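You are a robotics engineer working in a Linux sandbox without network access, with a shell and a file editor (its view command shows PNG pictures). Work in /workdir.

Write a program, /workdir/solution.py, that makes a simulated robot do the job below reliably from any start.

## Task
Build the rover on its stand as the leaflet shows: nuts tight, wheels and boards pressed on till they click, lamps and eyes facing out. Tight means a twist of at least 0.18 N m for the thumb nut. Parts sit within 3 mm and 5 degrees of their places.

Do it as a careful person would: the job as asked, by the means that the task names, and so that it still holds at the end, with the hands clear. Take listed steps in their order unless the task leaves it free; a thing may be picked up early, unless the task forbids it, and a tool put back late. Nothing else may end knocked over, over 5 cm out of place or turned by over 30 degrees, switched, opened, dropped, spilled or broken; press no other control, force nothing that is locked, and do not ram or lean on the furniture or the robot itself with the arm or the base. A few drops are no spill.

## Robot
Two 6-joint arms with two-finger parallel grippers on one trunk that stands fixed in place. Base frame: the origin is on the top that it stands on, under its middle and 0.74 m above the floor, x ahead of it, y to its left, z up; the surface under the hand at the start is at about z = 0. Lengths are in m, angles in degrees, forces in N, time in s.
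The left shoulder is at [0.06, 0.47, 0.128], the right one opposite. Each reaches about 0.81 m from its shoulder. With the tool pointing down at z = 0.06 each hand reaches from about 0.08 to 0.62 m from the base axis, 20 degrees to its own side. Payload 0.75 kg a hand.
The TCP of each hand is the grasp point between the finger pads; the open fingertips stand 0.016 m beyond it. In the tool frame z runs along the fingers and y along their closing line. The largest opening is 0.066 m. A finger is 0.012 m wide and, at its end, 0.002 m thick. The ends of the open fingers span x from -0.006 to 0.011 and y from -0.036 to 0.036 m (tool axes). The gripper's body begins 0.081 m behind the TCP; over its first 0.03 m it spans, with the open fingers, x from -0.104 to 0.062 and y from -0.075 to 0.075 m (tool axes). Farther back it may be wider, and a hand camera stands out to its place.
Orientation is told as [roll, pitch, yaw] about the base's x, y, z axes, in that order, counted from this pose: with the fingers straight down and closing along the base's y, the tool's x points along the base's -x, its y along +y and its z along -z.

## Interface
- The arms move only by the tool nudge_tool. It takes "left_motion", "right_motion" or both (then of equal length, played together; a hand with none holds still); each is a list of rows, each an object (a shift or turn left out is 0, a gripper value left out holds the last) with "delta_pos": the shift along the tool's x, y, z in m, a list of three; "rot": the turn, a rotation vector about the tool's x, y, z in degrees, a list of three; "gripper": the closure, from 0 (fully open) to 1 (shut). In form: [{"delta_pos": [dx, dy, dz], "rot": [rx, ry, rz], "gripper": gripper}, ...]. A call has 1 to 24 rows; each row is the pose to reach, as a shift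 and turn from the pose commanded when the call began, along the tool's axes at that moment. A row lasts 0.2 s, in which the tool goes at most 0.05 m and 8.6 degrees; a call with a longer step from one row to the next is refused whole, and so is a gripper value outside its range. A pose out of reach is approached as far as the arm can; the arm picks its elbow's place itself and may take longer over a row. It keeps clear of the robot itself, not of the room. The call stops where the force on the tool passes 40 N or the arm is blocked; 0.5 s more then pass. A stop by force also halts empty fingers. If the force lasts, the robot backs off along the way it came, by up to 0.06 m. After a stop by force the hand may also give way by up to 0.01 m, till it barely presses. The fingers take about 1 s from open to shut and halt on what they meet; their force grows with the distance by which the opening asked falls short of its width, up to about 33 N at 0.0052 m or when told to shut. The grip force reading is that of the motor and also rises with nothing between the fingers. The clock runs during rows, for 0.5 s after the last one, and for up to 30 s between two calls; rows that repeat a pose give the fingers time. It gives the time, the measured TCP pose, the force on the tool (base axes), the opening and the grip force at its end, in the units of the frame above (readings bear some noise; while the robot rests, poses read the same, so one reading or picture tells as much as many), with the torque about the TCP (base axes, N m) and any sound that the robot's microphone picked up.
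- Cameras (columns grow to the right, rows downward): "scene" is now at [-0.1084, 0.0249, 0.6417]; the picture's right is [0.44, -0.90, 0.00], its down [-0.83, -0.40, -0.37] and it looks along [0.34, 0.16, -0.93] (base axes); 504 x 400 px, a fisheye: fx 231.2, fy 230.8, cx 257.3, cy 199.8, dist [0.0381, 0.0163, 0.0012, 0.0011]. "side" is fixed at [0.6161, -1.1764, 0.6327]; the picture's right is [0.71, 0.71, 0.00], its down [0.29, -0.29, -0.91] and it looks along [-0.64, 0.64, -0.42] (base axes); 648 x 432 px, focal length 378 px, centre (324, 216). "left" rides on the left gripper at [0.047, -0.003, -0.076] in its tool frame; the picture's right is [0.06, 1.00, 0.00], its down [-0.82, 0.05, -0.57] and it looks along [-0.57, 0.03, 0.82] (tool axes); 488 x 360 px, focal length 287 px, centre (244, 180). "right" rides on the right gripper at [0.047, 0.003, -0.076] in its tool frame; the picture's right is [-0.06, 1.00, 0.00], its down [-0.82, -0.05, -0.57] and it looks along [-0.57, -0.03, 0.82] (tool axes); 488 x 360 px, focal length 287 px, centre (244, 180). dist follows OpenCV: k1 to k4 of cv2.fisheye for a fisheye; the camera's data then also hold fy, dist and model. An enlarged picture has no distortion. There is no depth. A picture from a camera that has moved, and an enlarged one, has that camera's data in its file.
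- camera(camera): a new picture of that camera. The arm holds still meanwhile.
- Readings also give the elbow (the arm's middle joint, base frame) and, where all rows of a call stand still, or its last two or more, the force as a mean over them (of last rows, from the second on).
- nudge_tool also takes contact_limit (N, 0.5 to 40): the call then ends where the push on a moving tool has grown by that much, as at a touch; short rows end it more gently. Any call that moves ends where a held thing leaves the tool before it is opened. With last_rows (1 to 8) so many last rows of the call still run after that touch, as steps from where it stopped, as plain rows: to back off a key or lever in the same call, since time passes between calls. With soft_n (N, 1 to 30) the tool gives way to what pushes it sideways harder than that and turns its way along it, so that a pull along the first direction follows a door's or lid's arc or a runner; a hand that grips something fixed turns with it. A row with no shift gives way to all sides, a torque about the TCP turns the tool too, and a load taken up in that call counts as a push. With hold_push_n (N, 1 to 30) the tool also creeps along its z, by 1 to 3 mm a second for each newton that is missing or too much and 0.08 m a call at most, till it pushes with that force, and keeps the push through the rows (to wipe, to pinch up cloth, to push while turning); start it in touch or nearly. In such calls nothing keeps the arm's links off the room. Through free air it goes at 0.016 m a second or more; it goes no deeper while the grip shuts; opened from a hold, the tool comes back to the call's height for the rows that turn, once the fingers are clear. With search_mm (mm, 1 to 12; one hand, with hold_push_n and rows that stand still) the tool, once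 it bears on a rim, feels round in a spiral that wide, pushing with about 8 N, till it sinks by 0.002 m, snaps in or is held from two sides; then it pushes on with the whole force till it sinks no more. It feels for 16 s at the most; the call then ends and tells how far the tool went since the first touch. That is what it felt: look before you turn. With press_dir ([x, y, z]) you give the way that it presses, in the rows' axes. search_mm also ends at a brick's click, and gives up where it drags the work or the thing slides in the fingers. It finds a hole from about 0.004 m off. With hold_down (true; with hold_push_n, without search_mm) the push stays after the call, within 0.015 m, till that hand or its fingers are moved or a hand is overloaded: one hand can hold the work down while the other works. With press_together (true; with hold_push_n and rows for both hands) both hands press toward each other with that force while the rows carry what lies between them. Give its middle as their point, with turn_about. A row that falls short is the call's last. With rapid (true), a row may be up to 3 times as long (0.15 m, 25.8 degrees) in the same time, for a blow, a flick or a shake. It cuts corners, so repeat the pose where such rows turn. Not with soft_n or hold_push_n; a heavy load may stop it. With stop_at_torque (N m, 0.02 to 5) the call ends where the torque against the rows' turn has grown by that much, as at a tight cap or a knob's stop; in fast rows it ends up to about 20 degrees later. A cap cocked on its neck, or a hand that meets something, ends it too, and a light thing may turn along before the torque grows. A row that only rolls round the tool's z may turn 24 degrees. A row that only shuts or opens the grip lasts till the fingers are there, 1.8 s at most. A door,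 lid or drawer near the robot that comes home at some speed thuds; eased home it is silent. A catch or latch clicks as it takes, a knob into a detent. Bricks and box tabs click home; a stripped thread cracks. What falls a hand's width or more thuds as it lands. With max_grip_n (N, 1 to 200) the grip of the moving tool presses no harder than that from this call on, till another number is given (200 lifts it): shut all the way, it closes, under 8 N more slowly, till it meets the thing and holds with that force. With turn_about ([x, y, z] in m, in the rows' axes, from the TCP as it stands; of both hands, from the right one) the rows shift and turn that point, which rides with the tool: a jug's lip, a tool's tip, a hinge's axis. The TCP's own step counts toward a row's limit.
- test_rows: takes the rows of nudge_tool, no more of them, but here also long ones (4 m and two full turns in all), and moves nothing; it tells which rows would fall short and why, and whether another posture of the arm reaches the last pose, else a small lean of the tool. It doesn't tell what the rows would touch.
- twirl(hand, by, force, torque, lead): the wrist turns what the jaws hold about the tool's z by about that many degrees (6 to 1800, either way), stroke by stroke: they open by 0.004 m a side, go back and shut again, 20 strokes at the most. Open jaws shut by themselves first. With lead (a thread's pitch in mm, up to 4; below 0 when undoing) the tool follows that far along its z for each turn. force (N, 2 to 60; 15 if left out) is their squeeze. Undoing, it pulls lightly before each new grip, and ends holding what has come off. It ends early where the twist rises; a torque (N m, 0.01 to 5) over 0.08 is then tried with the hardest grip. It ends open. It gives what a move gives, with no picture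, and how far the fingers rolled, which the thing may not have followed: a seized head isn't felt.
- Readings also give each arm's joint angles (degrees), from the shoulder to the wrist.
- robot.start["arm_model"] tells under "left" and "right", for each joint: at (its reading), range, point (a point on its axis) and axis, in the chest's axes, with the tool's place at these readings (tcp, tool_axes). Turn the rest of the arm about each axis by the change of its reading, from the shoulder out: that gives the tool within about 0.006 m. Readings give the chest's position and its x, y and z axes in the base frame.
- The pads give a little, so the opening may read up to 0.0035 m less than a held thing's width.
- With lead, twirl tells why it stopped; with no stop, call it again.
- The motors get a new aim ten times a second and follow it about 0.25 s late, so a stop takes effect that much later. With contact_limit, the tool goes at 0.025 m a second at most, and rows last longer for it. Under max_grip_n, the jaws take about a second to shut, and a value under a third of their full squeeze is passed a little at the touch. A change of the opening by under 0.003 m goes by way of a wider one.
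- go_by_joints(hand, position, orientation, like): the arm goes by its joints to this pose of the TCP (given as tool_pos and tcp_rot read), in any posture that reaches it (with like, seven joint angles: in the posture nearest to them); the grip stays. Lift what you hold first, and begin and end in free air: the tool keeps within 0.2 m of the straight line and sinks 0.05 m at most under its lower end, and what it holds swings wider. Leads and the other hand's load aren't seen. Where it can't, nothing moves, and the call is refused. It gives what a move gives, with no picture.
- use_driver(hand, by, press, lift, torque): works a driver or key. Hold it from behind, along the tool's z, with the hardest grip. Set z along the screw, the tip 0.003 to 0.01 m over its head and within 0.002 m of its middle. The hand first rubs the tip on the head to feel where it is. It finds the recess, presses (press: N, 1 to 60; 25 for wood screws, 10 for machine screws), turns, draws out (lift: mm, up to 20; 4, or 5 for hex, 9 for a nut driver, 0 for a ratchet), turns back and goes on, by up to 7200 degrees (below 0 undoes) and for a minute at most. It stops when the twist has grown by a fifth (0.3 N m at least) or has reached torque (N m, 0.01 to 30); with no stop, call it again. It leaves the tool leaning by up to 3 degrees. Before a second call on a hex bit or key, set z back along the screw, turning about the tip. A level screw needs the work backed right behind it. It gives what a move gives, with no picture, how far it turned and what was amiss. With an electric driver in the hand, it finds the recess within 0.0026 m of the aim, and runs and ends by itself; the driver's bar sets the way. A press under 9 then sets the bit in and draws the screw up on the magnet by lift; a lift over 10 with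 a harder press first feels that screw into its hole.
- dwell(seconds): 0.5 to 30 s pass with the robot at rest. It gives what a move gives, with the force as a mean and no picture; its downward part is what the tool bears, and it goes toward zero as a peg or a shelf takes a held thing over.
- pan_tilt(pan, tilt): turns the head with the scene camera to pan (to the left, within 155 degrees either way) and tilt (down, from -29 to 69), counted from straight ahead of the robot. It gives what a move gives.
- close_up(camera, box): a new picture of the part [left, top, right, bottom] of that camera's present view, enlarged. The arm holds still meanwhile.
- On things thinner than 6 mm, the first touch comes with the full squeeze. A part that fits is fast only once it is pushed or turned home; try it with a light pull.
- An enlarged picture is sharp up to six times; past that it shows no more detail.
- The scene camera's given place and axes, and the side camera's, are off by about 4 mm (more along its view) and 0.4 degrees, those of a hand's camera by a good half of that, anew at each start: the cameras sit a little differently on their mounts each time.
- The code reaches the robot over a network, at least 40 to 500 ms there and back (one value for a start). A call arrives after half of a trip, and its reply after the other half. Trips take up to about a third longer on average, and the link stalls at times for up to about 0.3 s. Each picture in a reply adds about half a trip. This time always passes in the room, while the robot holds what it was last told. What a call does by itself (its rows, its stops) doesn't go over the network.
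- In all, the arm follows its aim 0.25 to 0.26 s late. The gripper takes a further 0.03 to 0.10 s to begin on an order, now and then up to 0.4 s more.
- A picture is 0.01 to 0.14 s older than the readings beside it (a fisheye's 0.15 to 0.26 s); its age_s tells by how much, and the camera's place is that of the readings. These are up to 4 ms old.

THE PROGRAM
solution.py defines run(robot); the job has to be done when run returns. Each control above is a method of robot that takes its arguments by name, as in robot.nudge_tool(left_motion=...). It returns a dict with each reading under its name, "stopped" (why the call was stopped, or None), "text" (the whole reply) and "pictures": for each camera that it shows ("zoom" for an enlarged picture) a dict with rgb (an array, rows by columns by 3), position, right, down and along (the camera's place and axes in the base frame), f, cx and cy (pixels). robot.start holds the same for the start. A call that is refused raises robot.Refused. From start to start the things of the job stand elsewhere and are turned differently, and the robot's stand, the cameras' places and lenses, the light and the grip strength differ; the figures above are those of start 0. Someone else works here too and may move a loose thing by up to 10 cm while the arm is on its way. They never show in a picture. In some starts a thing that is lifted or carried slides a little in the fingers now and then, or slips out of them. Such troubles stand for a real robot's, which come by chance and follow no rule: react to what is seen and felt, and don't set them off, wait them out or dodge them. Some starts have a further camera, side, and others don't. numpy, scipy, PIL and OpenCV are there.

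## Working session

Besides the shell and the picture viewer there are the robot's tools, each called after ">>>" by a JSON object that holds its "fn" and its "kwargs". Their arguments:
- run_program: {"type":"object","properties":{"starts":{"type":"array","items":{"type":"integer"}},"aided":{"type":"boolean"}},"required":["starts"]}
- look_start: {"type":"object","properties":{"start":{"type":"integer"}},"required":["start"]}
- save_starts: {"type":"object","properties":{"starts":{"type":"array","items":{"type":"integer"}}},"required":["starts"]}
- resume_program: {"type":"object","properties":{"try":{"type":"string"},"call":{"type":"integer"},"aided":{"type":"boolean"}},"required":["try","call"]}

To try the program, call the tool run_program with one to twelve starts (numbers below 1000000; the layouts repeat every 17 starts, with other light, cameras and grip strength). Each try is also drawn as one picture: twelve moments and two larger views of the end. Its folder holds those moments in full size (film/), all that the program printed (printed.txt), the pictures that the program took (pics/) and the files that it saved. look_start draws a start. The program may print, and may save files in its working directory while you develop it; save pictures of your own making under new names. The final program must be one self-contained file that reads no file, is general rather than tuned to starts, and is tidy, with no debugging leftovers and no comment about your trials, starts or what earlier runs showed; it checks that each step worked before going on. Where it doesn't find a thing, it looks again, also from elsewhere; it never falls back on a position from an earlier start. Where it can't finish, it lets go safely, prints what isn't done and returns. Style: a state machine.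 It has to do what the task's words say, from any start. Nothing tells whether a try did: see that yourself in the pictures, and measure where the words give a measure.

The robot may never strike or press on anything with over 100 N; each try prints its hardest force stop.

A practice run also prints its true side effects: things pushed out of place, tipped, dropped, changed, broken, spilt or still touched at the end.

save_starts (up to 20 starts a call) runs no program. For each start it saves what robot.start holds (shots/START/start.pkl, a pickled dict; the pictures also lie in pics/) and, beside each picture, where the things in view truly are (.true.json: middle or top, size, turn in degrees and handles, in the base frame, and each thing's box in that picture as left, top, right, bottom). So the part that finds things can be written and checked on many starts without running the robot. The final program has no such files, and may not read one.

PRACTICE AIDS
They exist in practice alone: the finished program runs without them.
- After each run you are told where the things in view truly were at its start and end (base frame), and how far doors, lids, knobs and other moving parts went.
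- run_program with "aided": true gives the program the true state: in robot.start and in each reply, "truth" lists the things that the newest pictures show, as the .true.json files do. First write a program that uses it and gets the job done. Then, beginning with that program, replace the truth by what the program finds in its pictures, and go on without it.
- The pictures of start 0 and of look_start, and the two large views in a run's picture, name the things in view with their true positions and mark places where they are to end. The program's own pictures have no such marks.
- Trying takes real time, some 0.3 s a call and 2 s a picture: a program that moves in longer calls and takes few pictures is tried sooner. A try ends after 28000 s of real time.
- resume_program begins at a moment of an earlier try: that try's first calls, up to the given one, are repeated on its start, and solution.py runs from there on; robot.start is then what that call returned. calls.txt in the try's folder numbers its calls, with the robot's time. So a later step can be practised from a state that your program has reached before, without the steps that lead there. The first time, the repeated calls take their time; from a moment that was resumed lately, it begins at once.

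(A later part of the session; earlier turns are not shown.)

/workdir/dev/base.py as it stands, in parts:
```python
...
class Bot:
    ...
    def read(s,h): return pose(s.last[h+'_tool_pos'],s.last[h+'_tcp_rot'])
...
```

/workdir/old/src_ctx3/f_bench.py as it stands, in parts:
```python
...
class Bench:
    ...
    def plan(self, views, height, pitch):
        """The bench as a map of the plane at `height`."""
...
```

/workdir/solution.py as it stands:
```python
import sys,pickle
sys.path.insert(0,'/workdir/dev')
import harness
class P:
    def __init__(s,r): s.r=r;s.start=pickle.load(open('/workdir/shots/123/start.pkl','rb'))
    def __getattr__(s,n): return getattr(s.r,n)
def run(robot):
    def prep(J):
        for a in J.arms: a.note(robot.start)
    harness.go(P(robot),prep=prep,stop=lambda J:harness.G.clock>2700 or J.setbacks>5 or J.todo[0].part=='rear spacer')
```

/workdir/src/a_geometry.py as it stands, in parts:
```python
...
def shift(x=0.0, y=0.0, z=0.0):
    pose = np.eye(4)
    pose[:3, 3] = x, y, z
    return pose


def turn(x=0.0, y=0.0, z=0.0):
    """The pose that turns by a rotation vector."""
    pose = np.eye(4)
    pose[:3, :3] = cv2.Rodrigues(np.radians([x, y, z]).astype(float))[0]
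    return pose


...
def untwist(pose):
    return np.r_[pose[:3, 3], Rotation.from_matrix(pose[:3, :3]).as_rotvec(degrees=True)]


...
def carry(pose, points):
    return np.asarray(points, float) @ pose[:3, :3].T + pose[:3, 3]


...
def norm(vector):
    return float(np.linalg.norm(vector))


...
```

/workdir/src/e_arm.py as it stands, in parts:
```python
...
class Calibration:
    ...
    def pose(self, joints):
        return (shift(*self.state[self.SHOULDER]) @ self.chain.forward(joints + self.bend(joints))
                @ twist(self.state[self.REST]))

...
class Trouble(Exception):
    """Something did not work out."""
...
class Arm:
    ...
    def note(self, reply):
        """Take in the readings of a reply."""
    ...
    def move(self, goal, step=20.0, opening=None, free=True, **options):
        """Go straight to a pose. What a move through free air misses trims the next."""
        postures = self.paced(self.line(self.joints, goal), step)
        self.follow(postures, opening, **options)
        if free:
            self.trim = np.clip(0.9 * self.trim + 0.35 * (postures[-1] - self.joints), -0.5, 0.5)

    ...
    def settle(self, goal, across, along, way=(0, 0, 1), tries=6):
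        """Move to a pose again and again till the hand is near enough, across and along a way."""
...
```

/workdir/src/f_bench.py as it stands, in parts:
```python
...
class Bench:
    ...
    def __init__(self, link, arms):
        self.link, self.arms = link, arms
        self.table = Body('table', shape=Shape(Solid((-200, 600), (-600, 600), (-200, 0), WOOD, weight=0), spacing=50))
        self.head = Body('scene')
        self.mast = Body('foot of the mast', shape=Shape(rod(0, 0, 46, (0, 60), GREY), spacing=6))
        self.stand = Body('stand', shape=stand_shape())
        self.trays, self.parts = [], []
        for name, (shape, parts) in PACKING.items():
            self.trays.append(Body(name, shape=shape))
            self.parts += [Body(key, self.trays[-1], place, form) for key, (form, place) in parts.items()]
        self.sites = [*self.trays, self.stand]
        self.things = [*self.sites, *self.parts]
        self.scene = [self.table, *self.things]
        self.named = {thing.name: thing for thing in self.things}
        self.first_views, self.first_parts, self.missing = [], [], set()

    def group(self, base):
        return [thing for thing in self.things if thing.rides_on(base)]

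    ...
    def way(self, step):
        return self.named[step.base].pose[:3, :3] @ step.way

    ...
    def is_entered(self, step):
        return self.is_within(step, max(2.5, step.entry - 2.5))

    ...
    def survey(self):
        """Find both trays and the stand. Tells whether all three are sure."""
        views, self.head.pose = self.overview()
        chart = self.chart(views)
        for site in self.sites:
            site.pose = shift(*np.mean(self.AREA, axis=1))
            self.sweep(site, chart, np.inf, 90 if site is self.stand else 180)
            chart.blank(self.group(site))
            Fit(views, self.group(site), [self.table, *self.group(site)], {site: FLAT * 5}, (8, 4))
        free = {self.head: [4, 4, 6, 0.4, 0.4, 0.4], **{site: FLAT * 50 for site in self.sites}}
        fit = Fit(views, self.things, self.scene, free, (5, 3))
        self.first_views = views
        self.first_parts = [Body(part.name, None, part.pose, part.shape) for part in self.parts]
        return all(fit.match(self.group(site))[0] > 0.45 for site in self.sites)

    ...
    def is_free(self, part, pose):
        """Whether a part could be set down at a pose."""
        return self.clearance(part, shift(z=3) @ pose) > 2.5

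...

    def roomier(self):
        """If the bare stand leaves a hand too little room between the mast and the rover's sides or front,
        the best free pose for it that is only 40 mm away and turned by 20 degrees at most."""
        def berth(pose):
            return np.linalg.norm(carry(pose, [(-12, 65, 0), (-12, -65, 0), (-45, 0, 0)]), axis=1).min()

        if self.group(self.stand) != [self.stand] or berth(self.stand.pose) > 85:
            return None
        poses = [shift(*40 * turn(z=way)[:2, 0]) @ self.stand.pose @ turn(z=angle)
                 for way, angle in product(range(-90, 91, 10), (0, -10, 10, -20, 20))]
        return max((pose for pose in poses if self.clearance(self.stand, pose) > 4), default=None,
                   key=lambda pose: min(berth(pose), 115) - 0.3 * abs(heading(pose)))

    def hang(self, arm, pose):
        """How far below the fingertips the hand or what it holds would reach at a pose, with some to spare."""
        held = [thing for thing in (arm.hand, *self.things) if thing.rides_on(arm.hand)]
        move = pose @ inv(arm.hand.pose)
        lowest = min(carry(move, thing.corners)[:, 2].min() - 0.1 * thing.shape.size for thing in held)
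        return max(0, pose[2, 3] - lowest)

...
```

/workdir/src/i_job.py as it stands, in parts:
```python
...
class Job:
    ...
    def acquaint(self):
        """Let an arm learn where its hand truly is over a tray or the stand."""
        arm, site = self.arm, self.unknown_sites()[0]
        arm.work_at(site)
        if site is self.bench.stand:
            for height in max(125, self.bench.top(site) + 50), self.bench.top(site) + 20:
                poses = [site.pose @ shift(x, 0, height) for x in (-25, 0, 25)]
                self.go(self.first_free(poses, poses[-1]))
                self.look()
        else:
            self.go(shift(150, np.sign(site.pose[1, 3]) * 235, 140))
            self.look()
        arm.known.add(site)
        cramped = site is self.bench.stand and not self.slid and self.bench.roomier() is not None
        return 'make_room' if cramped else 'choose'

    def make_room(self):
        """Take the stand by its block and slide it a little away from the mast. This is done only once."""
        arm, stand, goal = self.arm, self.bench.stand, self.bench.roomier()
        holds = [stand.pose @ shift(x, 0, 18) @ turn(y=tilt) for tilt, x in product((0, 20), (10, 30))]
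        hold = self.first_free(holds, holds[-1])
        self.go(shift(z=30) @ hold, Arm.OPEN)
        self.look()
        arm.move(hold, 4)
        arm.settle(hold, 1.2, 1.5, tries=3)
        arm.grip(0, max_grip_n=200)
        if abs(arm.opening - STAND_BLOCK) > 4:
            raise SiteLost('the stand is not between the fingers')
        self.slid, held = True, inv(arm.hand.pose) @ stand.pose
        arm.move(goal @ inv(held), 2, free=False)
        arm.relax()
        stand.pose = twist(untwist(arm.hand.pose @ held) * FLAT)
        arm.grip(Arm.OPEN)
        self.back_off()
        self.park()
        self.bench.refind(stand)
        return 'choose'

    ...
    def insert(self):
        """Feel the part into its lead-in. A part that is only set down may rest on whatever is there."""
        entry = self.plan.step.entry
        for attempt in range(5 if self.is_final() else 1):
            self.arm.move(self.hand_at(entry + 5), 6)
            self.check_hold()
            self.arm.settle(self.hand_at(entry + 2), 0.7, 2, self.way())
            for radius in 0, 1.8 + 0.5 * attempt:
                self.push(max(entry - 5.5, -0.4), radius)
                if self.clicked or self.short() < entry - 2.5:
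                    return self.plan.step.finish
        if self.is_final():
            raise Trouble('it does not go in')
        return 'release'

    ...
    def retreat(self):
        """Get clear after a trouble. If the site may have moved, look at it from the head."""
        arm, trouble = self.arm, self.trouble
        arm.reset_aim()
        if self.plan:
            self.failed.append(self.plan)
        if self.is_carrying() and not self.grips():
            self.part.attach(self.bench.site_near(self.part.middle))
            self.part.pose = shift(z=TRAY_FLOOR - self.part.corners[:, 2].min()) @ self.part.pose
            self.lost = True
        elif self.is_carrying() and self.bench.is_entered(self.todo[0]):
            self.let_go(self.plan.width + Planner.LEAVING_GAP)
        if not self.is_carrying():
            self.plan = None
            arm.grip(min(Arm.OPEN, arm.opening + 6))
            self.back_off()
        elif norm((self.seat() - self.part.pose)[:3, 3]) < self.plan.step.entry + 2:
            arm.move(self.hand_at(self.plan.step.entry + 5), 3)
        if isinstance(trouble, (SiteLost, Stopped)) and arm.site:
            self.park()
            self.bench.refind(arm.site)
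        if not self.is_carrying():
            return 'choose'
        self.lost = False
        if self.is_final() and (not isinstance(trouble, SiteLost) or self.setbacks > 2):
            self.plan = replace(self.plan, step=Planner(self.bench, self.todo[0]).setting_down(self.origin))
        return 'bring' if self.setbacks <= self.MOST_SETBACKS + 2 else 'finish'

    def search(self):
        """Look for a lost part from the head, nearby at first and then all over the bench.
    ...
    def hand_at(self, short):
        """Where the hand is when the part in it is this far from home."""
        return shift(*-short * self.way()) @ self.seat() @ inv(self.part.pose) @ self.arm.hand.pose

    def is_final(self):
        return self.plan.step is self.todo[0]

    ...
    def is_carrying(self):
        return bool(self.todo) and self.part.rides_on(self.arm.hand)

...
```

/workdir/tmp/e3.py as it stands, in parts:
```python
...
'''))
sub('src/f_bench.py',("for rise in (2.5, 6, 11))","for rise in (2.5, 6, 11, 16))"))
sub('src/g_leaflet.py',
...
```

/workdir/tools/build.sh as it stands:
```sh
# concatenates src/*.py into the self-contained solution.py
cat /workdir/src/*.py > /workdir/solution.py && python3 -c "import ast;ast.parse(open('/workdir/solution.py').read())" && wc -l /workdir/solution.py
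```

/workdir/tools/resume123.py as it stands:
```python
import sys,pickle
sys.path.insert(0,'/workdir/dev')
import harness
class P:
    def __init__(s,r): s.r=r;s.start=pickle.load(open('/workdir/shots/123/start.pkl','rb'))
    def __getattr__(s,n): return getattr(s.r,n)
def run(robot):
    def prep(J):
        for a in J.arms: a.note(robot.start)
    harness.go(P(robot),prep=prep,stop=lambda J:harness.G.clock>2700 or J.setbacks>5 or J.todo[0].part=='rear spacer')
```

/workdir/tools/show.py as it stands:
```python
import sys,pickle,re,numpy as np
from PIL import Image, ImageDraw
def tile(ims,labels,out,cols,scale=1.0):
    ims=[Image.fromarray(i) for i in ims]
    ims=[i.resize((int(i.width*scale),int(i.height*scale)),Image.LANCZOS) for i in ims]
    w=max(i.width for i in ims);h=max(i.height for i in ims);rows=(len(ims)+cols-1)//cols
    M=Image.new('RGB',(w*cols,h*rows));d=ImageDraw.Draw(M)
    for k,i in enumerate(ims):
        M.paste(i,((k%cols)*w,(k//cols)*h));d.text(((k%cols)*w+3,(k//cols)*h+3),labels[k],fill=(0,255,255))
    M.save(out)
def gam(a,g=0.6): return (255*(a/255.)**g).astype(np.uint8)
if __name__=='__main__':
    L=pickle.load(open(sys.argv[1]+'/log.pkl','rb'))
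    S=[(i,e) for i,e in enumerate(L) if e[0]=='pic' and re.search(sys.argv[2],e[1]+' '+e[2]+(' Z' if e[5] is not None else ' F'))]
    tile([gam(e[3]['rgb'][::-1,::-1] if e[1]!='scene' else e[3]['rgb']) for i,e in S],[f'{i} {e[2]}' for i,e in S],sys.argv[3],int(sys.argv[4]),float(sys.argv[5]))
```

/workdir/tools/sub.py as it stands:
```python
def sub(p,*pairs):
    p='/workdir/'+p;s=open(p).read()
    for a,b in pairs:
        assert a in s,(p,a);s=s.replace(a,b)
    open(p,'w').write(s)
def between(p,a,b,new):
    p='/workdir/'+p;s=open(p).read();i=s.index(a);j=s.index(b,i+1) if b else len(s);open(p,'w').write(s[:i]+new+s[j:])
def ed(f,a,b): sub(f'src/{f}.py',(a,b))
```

View /workdir/tmp/a.png

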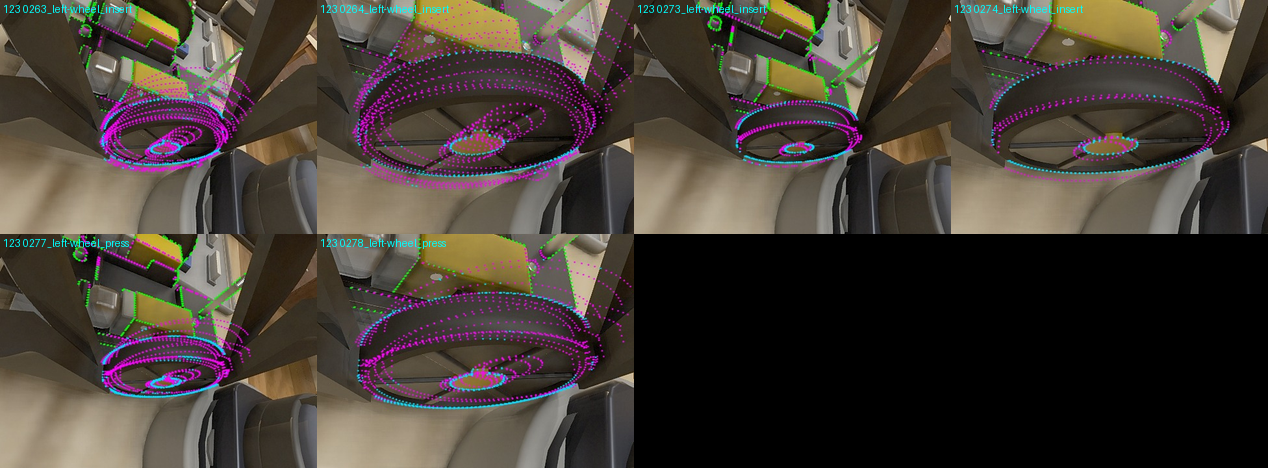

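```bash
cd /workdir; cp -r src old/src_037; cat > /tmp/e.py <<'EOF'
from sub import ed,between
between('src/f_bench.py','    def roomier(self):','    def hang(self','''    def is_cramped(self):
        """Whether the stand leaves a hand too little room between the mast and the rover's wheels or front."""
        return np.linalg.norm(carry(self.stand.pose, [(-12, 65, 0), (-12, -65, 0), (-45, 0, 0)]), axis=1).min() < 85

    def can_go_back(self):
        """Whether the stand is bare and away from its first place, and that place is free."""
        return (self.group(self.stand) == [self.stand] and norm((self.stand.pose - self.first_place)[:3, 3]) > 20
                and self.is_free(self.stand, self.first_place))

''')
ed('f_bench',"self.first_views, self.first_parts, self.missing = [], [], set()","self.first_views, self.first_parts, self.first_place, self.missing = [], [], None, set()")
ed('f_bench',"        self.first_views = views\n","        self.first_views, self.first_place = views, self.stand.pose\n")
ed('i_job','''        cramped = site is self.bench.stand and not self.slid and self.bench.roomier() is not None
        return 'make_room' if cramped else 'choose'
''','''        cramped = site is self.bench.stand and self.bench.is_cramped()
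        return 'make_room' if cramped and not self.slid and self.bench.can_go_back() else 'choose'
''')
ed('i_job','''        """Take the stand by its block and slide it a little away from the mast. This is done only once."""
        arm, stand, goal = self.arm, self.bench.stand, self.bench.roomier()
''','''        """Slide a stand that was pushed against the mast back to its place, by its block."""
        arm, stand = self.arm, self.bench.stand
''')
ed('i_job',"arm.move(goal @ inv(held), 2, free=False)","arm.move(self.bench.first_place @ inv(held), 2, free=False)")
ed('i_job',"elif self.is_carrying() and self.bench.is_entered(self.todo[0]):","elif self.is_carrying() and self.bench.is_entered(self.plan.step):")
ed('i_job','''            self.arm.settle(self.hand_at(entry + 2), 0.7, 2, self.way())
''','''            goal = self.hand_at(entry + 2)
            self.arm.settle(goal, 0.7, 2, self.way())
            if self.is_final() and norm(np.cross((goal - self.arm.hand.pose)[:3, 3], self.way())) > 3:
                raise Trouble('something is in the way')
''')
EOF
cd tools; PYTHONPATH=. python3 /tmp/e.py; cd ..
python3 - <<'EOF'
s=open('tools/resume123.py').read()
s=s.replace("        for a in J.arms: a.note(robot.start)\n","        for a in J.arms: a.note(robot.start)\n        J.state=J.survey();J.bench.first_place=harness.shift(149.5,-36.9)@harness.turn(z=31.2)\n").replace(" or J.todo[0].part=='rear spacer'"," or J.todo[0].part!='chassis'")
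open('solution.py','w').write(s);open('tools/resume123.py','w').write(s)
EOF
cat > /tmp/m.py <<'EOF'
import glob,re,numpy as np
out=[]
for f in glob.glob('/workdir/runs/0[23][0-9]_start*/log.txt'):
    if f.split('/')[-2][:3] not in('022','023','035','037'): continue
    st=None;mv=[]
    for l in open(f):
        if '== ' in l: st=l.split('== ')[1].strip();mv=[]
        elif st and st.startswith('insert'):
            m=re.search(r'move . to .* miss \[ *(\S+) +(\S+) +(\S+)',l)
            if m: mv.append([float(x) for x in m.groups()])
            elif 'wiggle' in l: mv=[]
            elif 'fit#' in l:
                if len(mv)>=2: a=mv[-2];out.append((round(np.hypot(*(a[1:] if 'wheel' in st else a[:2])),1),f.split('/')[-2],st,l.split()[0]))
                mv=[]
out.sort(reverse=True);print(len(out));[print(*o) for o in out[:8]]
EOF
python3 /tmp/m.py
```

```text
285
5.1 023_start1 insert left wheel 262
4.0 037_start123 insert left wheel 274
3.2 023_start5 insert left wheel 219
2.7 023_start9 insert left wheel 223
1.9 022_start4 insert front spacer 452
1.8 023_start10 insert right light bar 1234
1.7 023_start5 insert left light bar 991
1.6 022_start2 insert range finder 1417
```

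>>> {"fn": "resume_program", "kwargs": {"try": "034_start123", "call": 28}}

```text
start 123: the program ran to its end; ended at 153 s after 88 calls; force stops 0; side effects: none; picture: runs/038_start123/film.png
truly, at the start (base frame, m): build stand middle [0.157, -0.038, 0.02], turned -59.0 degrees; rover chassis middle [0.168, 0.292, 0.04], turned -85.0 degrees; battery pack middle [0.024, 0.296, 0.019], turned -85.0 degrees; rover deck middle [0.176, 0.19, 0.019], turned -85.0 degrees; range finder middle [0.068, -0.327, 0.018], turned -84.0 degrees; drive motor middle [0.221, -0.26, 0.015], turned 6.0 degrees; deck spacer middle [0.007, 0.216, 0.021], turned -85.0 degrees; light bar middle [0.012, -0.232, 0.013], turned -174.0 degrees; drive motor middle [0.215, -0.198, 0.015], turned 6.0 degrees; deck spacer middle [0.012, 0.164, 0.021], turned -85.0 degrees; light bar middle [0.02, -0.322, 0.013], turned -174.0 degrees; drive wheel middle [0.137, -0.337, 0.034], turned 6.0 degrees; drive wheel middle [0.227, -0.329, 0.034], turned 5.0 degrees; thumb nut middle [0.055, 0.221, 0.011], turned -85.0 degrees; thumb nut middle [0.06, 0.169, 0.011], turned -85.0 degrees; computer module middle [0.127, -0.197, 0.012], turned -84.0 degrees
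truly, at the end (base frame, m): build stand middle [0.12, -0.042, 0.02], turned -63.0 degrees; rover chassis middle [0.123, -0.04, 0.049], turned -63.0 degrees; battery pack middle [0.024, 0.296, 0.019], turned -85.0 degrees; rover deck middle [0.176, 0.19, 0.019], turned -85.0 degrees; range finder middle [0.068, -0.327, 0.018], turned -84.0 degrees; drive motor middle [0.221, -0.26, 0.015], turned 6.0 degrees; deck spacer middle [0.007, 0.216, 0.021], turned -85.0 degrees; light bar middle [0.012, -0.232, 0.013], turned -174.0 degrees; drive motor middle [0.215, -0.198, 0.015], turned 6.0 degrees; deck spacer middle [0.012, 0.164, 0.021], turned -85.0 degrees; light bar middle [0.02, -0.322, 0.013], turned -174.0 degrees; drive wheel middle [0.137, -0.337, 0.034], turned 6.0 degrees; drive wheel middle [0.227, -0.329, 0.034], turned 5.0 degrees; thumb nut middle [0.055, 0.221, 0.011], turned -85.0 degrees; thumb nut middle [0.06, 0.169, 0.011], turned -85.0 degrees; computer module middle [0.127, -0.197, 0.012], turned -84.0 degrees
FAILED choose right motor SystemError('stop')
real 141 left 17
```

```bash
cd /workdir; sed -n '/== make_room/,/refind/p' runs/038_start123/log.txt | cut -c1-170; python3 tools/b.py 023_start1 250 263 | cut -c1-110; echo; python3 tools/b.py 023_start5 208 220 | cut -c1-110
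```

```text
  25     61 == make_room chassis 
  30     65 move l to [ 87. -51. 48.] miss [ 0.8 -0.9 -1.3 0.1 -0.2 -0.1] F [ 1. -2. 3.]
  31     65 fit#4 left hand [ 0.3 0.5 -0.5 0. 0.3 -0. ] m 0.64/129 
  32     68 move l to [ 87. -51. 18.] miss [ 0.9 0. -0.7 -0.1 -0.1 0.3] F [-1. -1. 4.]
  33     70 grip 0 -> 47.8 33.5 went [ 0.8 0.1 -1. 0.1 -0.1 -0.2]
  35     82 move l to [176. -21. 16.] miss [-32.3 12.5 -11.2 1.7 0.9 -4.1] F [-11. 8. -0.]
  37     84 grip 66.0 -> 65.8 0.1 went [ 0.1 0.1 -0. -0. -0. -0. ]
  38     86 move l to [149. -24. 40.] miss [ 0.3 0.6 -1.9 0.2 -0.1 -0.4] F [ 1. -2. -6.]
  39     92 move l to [340. 380. 190.] miss [-0.7 -0.1 -0.4 -0. 0.1 0.2] F [ 8. -3. 2.]
  46     92 fit#5 stand [-0.6 0.7 0. -0. -0. -1.9] m 0.94/153 
  46     92 refind stand [112.8 -42.2 0. ] 26.8
250 mv z36 [-.3 -.3 -.7] F [-2 -16 0]
252 m.91/225 s[-.3 -11.9 -.6 0 .1 -.1] h[-.8 -.1 .2 0 .1 -.1] 
253 mv z36 [0 .1 -4.6] F [2 23 0]
254 mv z36 [-.1 .3 -1.3] F [0 7 -4]
255 mv z36 [.3 .2 -1.1] F [2 23 -1]
256 mv z36 [-1.3 .7 .2] F [-1 1 -4]
257 mv z36 [.8 .4 3.5] F [-1 -5 -2]
258 mv z36 [-.6 -.2 -5.1] F [0 -6 -2]
259 mv z36 [3.8 .6 -.2] F [2 27 0]
262 stand [-.1 -.7 0 0 0 .3] m.52/215
262 right hand [.1 -.1 .1 .2 -.1 -.2] m.53/202
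262 m.90/209 s[.1 -7 .3 -.4 0 -.1] h[-.7 -.1 .2 0 .2 0] 
263 wiggle 1.8 F [0 12 -1]

209 m.94/230 s[-.1 -12.9 -2.9 0 0 -.1] h[1 -.1 .5 0 .1 -.1] 
210 mv z36 [.4 0 -3] F [6 23 0]
211 mv z36 [-.6 .1 -1.3] F [7 23 0]
212 mv z36 [2.2 -.5 5.8] F [-2 -4 -4]
213 mv z36 [-.2 -.3 -1] F [-1 -2 -4]
214 mv z36 [.4 .6 3.4] F [-4 -15 -2]
215 mv z36 [-.8 .1 -3.2] F [1 1 2]
216 mv z36 [3.8 0 -.1] F [7 28 -1]
219 stand [-.4 -.8 0 0 0 -.5] m.51/209
219 right hand [.1 0 -.2 .2 -.1 .1] m.52/208
219 m.91/211 s[.3 -6.9 -.2 -.6 0 .7] h[1 -.1 .5 0 .2 -.1] 
220 wiggle 1.8 F [-2 -8 -4]
```

```bash
cd /workdir; cat > /tmp/e.py <<'EOF'
from sub import ed,between
ed('e_arm','''        """Move to a pose again and again till the hand is near enough, across and along a way."""
        for _ in range(tries):
            miss = goal[:3, 3] - self.hand.pose[:3, 3]
            turned = norm(untwist(inv(goal) @ self.hand.pose)[3:])
            if norm(np.cross(miss, way)) < across and abs(dot(miss, way)) < along and turned < 0.8:
                break
            self.move(goal, 2)
''','''        """Move to a pose again and again till the hand is near enough, across and along a way.
        Gives its least miss across the way."""
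        asides = []
        for _ in range(tries):
            miss = goal[:3, 3] - self.hand.pose[:3, 3]
            turned = norm(untwist(inv(goal) @ self.hand.pose)[3:])
            asides.append(norm(np.cross(miss, way)))
            if asides[-1] < across and abs(dot(miss, way)) < along and turned < 0.8:
                break
            self.move(goal, 2)
        return min(asides)
''')
ed('i_job','''            goal = self.hand_at(entry + 2)
            self.arm.settle(goal, 0.7, 2, self.way())
            if self.is_final() and norm(np.cross((goal - self.arm.hand.pose)[:3, 3], self.way())) > 3:
''','''            if self.arm.settle(self.hand_at(entry + 2), 0.7, 2, self.way()) > 3 and self.is_final():
''')
ed('i_job','''        self.slid, held = True, inv(arm.hand.pose) @ stand.pose
        arm.move(self.bench.first_place @ inv(held), 2, free=False)
''','''        held = inv(arm.hand.pose) @ stand.pose
        goal = self.bench.first_place @ inv(held)
        arm.move(goal, 3, free=False, contact_limit=28)
        trail = np.clip((goal - arm.hand.pose)[:2, 3], -30, 30)
        arm.move(shift(*trail) @ goal, 3, free=False, contact_limit=28)
''')
ed('i_job',"cramped and not self.slid and self.bench.can_go_back()","cramped and self.slides < 2 and self.bench.can_go_back()")
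ed('i_job',"self.lost, self.searches, self.slid = False, 0, False","self.lost, self.searches, self.slides = False, 0, 0")
ed('i_job','''        arm, stand = self.arm, self.bench.stand
''','''        arm, stand = self.arm, self.bench.stand
        self.slides += 1
''')
EOF
cd tools; PYTHONPATH=. python3 /tmp/e.py; cd ..; sed -i "s/ or J.todo\[0\].part!='chassis'//" solution.py; cat solution.py | tail -3; cd dev; timeout 500 python3 mock.py 3 '' 2>&1 | tail -5
```

```text
        for a in J.arms: a.note(robot.start)
        J.state=J.survey();J.bench.first_place=harness.shift(149.5,-36.9)@harness.turn(z=31.2)
    harness.go(P(robot),prep=prep,stop=lambda J:harness.G.clock>2700 or J.setbacks>5)
Heard at the computer: snap.
Heard at the purple board: snap.
Heard at the blue board: snap.
The rover is built.
real 89 left 0
```

>>> {"fn": "resume_program", "kwargs": {"try": "034_start123", "call": 28}}

```text
start 123: the program ran to its end; ended at 1494 s after 1188 calls; force stops 0; side effects: none; picture: runs/039_start123/film.png
truly, at the start (base frame, m): build stand middle [0.157, -0.038, 0.02], turned -59.0 degrees; rover chassis middle [0.168, 0.292, 0.04], turned -85.0 degrees; battery pack middle [0.024, 0.296, 0.019], turned -85.0 degrees; rover deck middle [0.176, 0.19, 0.019], turned -85.0 degrees; range finder middle [0.068, -0.327, 0.018], turned -84.0 degrees; drive motor middle [0.221, -0.26, 0.015], turned 6.0 degrees; deck spacer middle [0.007, 0.216, 0.021], turned -85.0 degrees; light bar middle [0.012, -0.232, 0.013], turned -174.0 degrees; drive motor middle [0.215, -0.198, 0.015], turned 6.0 degrees; deck spacer middle [0.012, 0.164, 0.021], turned -85.0 degrees; light bar middle [0.02, -0.322, 0.013], turned -174.0 degrees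; drive wheel middle [0.137, -0.337, 0.034], turned 6.0 degrees; drive wheel middle [0.227, -0.329, 0.034], turned 5.0 degrees; thumb nut middle [0.055, 0.221, 0.011], turned -85.0 degrees; thumb nut middle [0.06, 0.169, 0.011], turned -85.0 degrees; computer module middle [0.127, -0.197, 0.012], turned -84.0 degrees
truly, at the end (base frame, m): build stand middle [0.161, -0.033, 0.02], turned -62.0 degrees; rover chassis middle [0.164, -0.031, 0.049], turned -63.0 degrees; battery pack middle [0.161, -0.033, 0.049], turned -63.0 degrees; rover deck middle [0.155, -0.036, 0.073], turned -63.0 degrees; range finder middle [0.09, -0.068, 0.085], turned -64.0 degrees; drive motor middle [0.153, 0.004, 0.045], turned 27.0 degrees; light bar middle [0.151, -0.011, 0.08], turned 117.0 degrees; drive motor middle [0.186, -0.061, 0.045], turned 27.0 degrees; deck spacer middle [0.209, -0.008, 0.051], turned -108.0 degrees; light bar middle [0.172, -0.055, 0.08], turned -63.0 degrees; drive wheel middle [0.127, 0.009, 0.045], turned 27.0 degrees; drive wheel middle [0.175, -0.085, 0.045], turned 27.0 degrees; thumb nut middle [0.113, -0.057, 0.079], turned -97.0 degrees; thumb nut middle [0.209, -0.008, 0.079], turned -95.0 degrees; computer module middle [0.161, -0.033, 0.08], turned -63.0 degrees; driver shield middle [0.161, -0.033, 0.091], turned -64.0 degrees
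Heard at the right wheel: snap.
Heard at the left wheel: snap.
The rear nut is tight at 0.32 N m.
The front nut is tight at 0.36 N m.
Heard at the computer: snap.
Heard at the green board: snap, pop.
Heard at the computer: snap.
Heard at the purple board: snap.
Heard at the blue board: snap.
The rover is built.
real 2110 left 0
```

```bash
cd /workdir; sed -n '/== make_room/,/refind/p' runs/039_start123/log.txt | cut -c1-170; sh tools/build.sh; wc solution.py; python3 -c "import ast;ast.parse(open('solution.py').read())"; awk 'length>120' solution.py; cp solution.py old/solution_040.py; cp -r src old/src_040; cat tools/ends.py
```

```text
  25     61 == make_room chassis 
  28     65 move l to [ 87. -51. 48.] miss [ 0.4 -1.4 -0.3 -0. -0.2 -0.1] F [ 0. -2. 4.]
  29     65 fit#4 left hand [-0.2 -0.1 0.4 -0.1 0.2 -0.1] m 0.77/117 
  30     68 move l to [ 87. -51. 18.] miss [-0. 0.2 -0.1 -0.1 -0.1 0. ] F [-1. -1. 3.]
  31     69 grip 0 -> 47.8 33.4 went [ 0.6 -0.1 -0.8 -0. -0.1 0.1]
  33     78 move l to [176. -21. 17.] miss [-31.6 9.9 0.3 0.1 0.9 -2.7] F [ -4. -20. -6.]
  34     84 move l to [206. -13. 17.] miss [-23.6 8.5 0.6 0.5 0.4 -3.4] F [-10. 15. 0.]
  36     86 grip 66.0 -> 65.9 0.0 went [ 0. -0. -0. -0. -0. -0.]
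  37     89 move l to [181. -18. 43.] miss [-0.3 0.6 -2. 0.2 -0. -0.1] F [ 0. -2. -5.]
  38     94 move l to [340. 380. 190.] miss [-0.3 -0.4 0.4 0.2 -0.2 -0. ] F [ 7. -3. 2.]
  45     94 fit#5 stand [-0.4 -0.5 0. -0. -0. 0.2] m 1.00/139 
  45     94 refind stand [154. -32.4 0. ] 27.7
2259 /workdir/solution.py
  2259  12991 111460 solution.py
# montage of each try's last wide hand picture (the review look) -> tmp/a.png, and of the film's end view -> tmp/b.png
import sys,glob,numpy as np
from PIL import Image
from show import tile,gam
A,B,N=[],[],[]
for d in sorted(glob.glob('/workdir/runs/'+sys.argv[1])):
    f=sorted(glob.glob(d+'/pics/*t.png'),key=lambda f:int(f.split('/')[-1].split('_')[0]))[-2]
    A.append(gam(np.array(Image.open(f).convert('RGB')))[::-1,::-1]);N.append(d[-8:])
    B.append(gam(np.array(Image.open(sorted(glob.glob(d+'/film/*.png'))[-1]).convert('RGB')))[110:300,150:490])
tile(A,N,'/workdir/tmp/a.png',4,1);tile(B,N,'/workdir/tmp/b.png',4,1.1)
```

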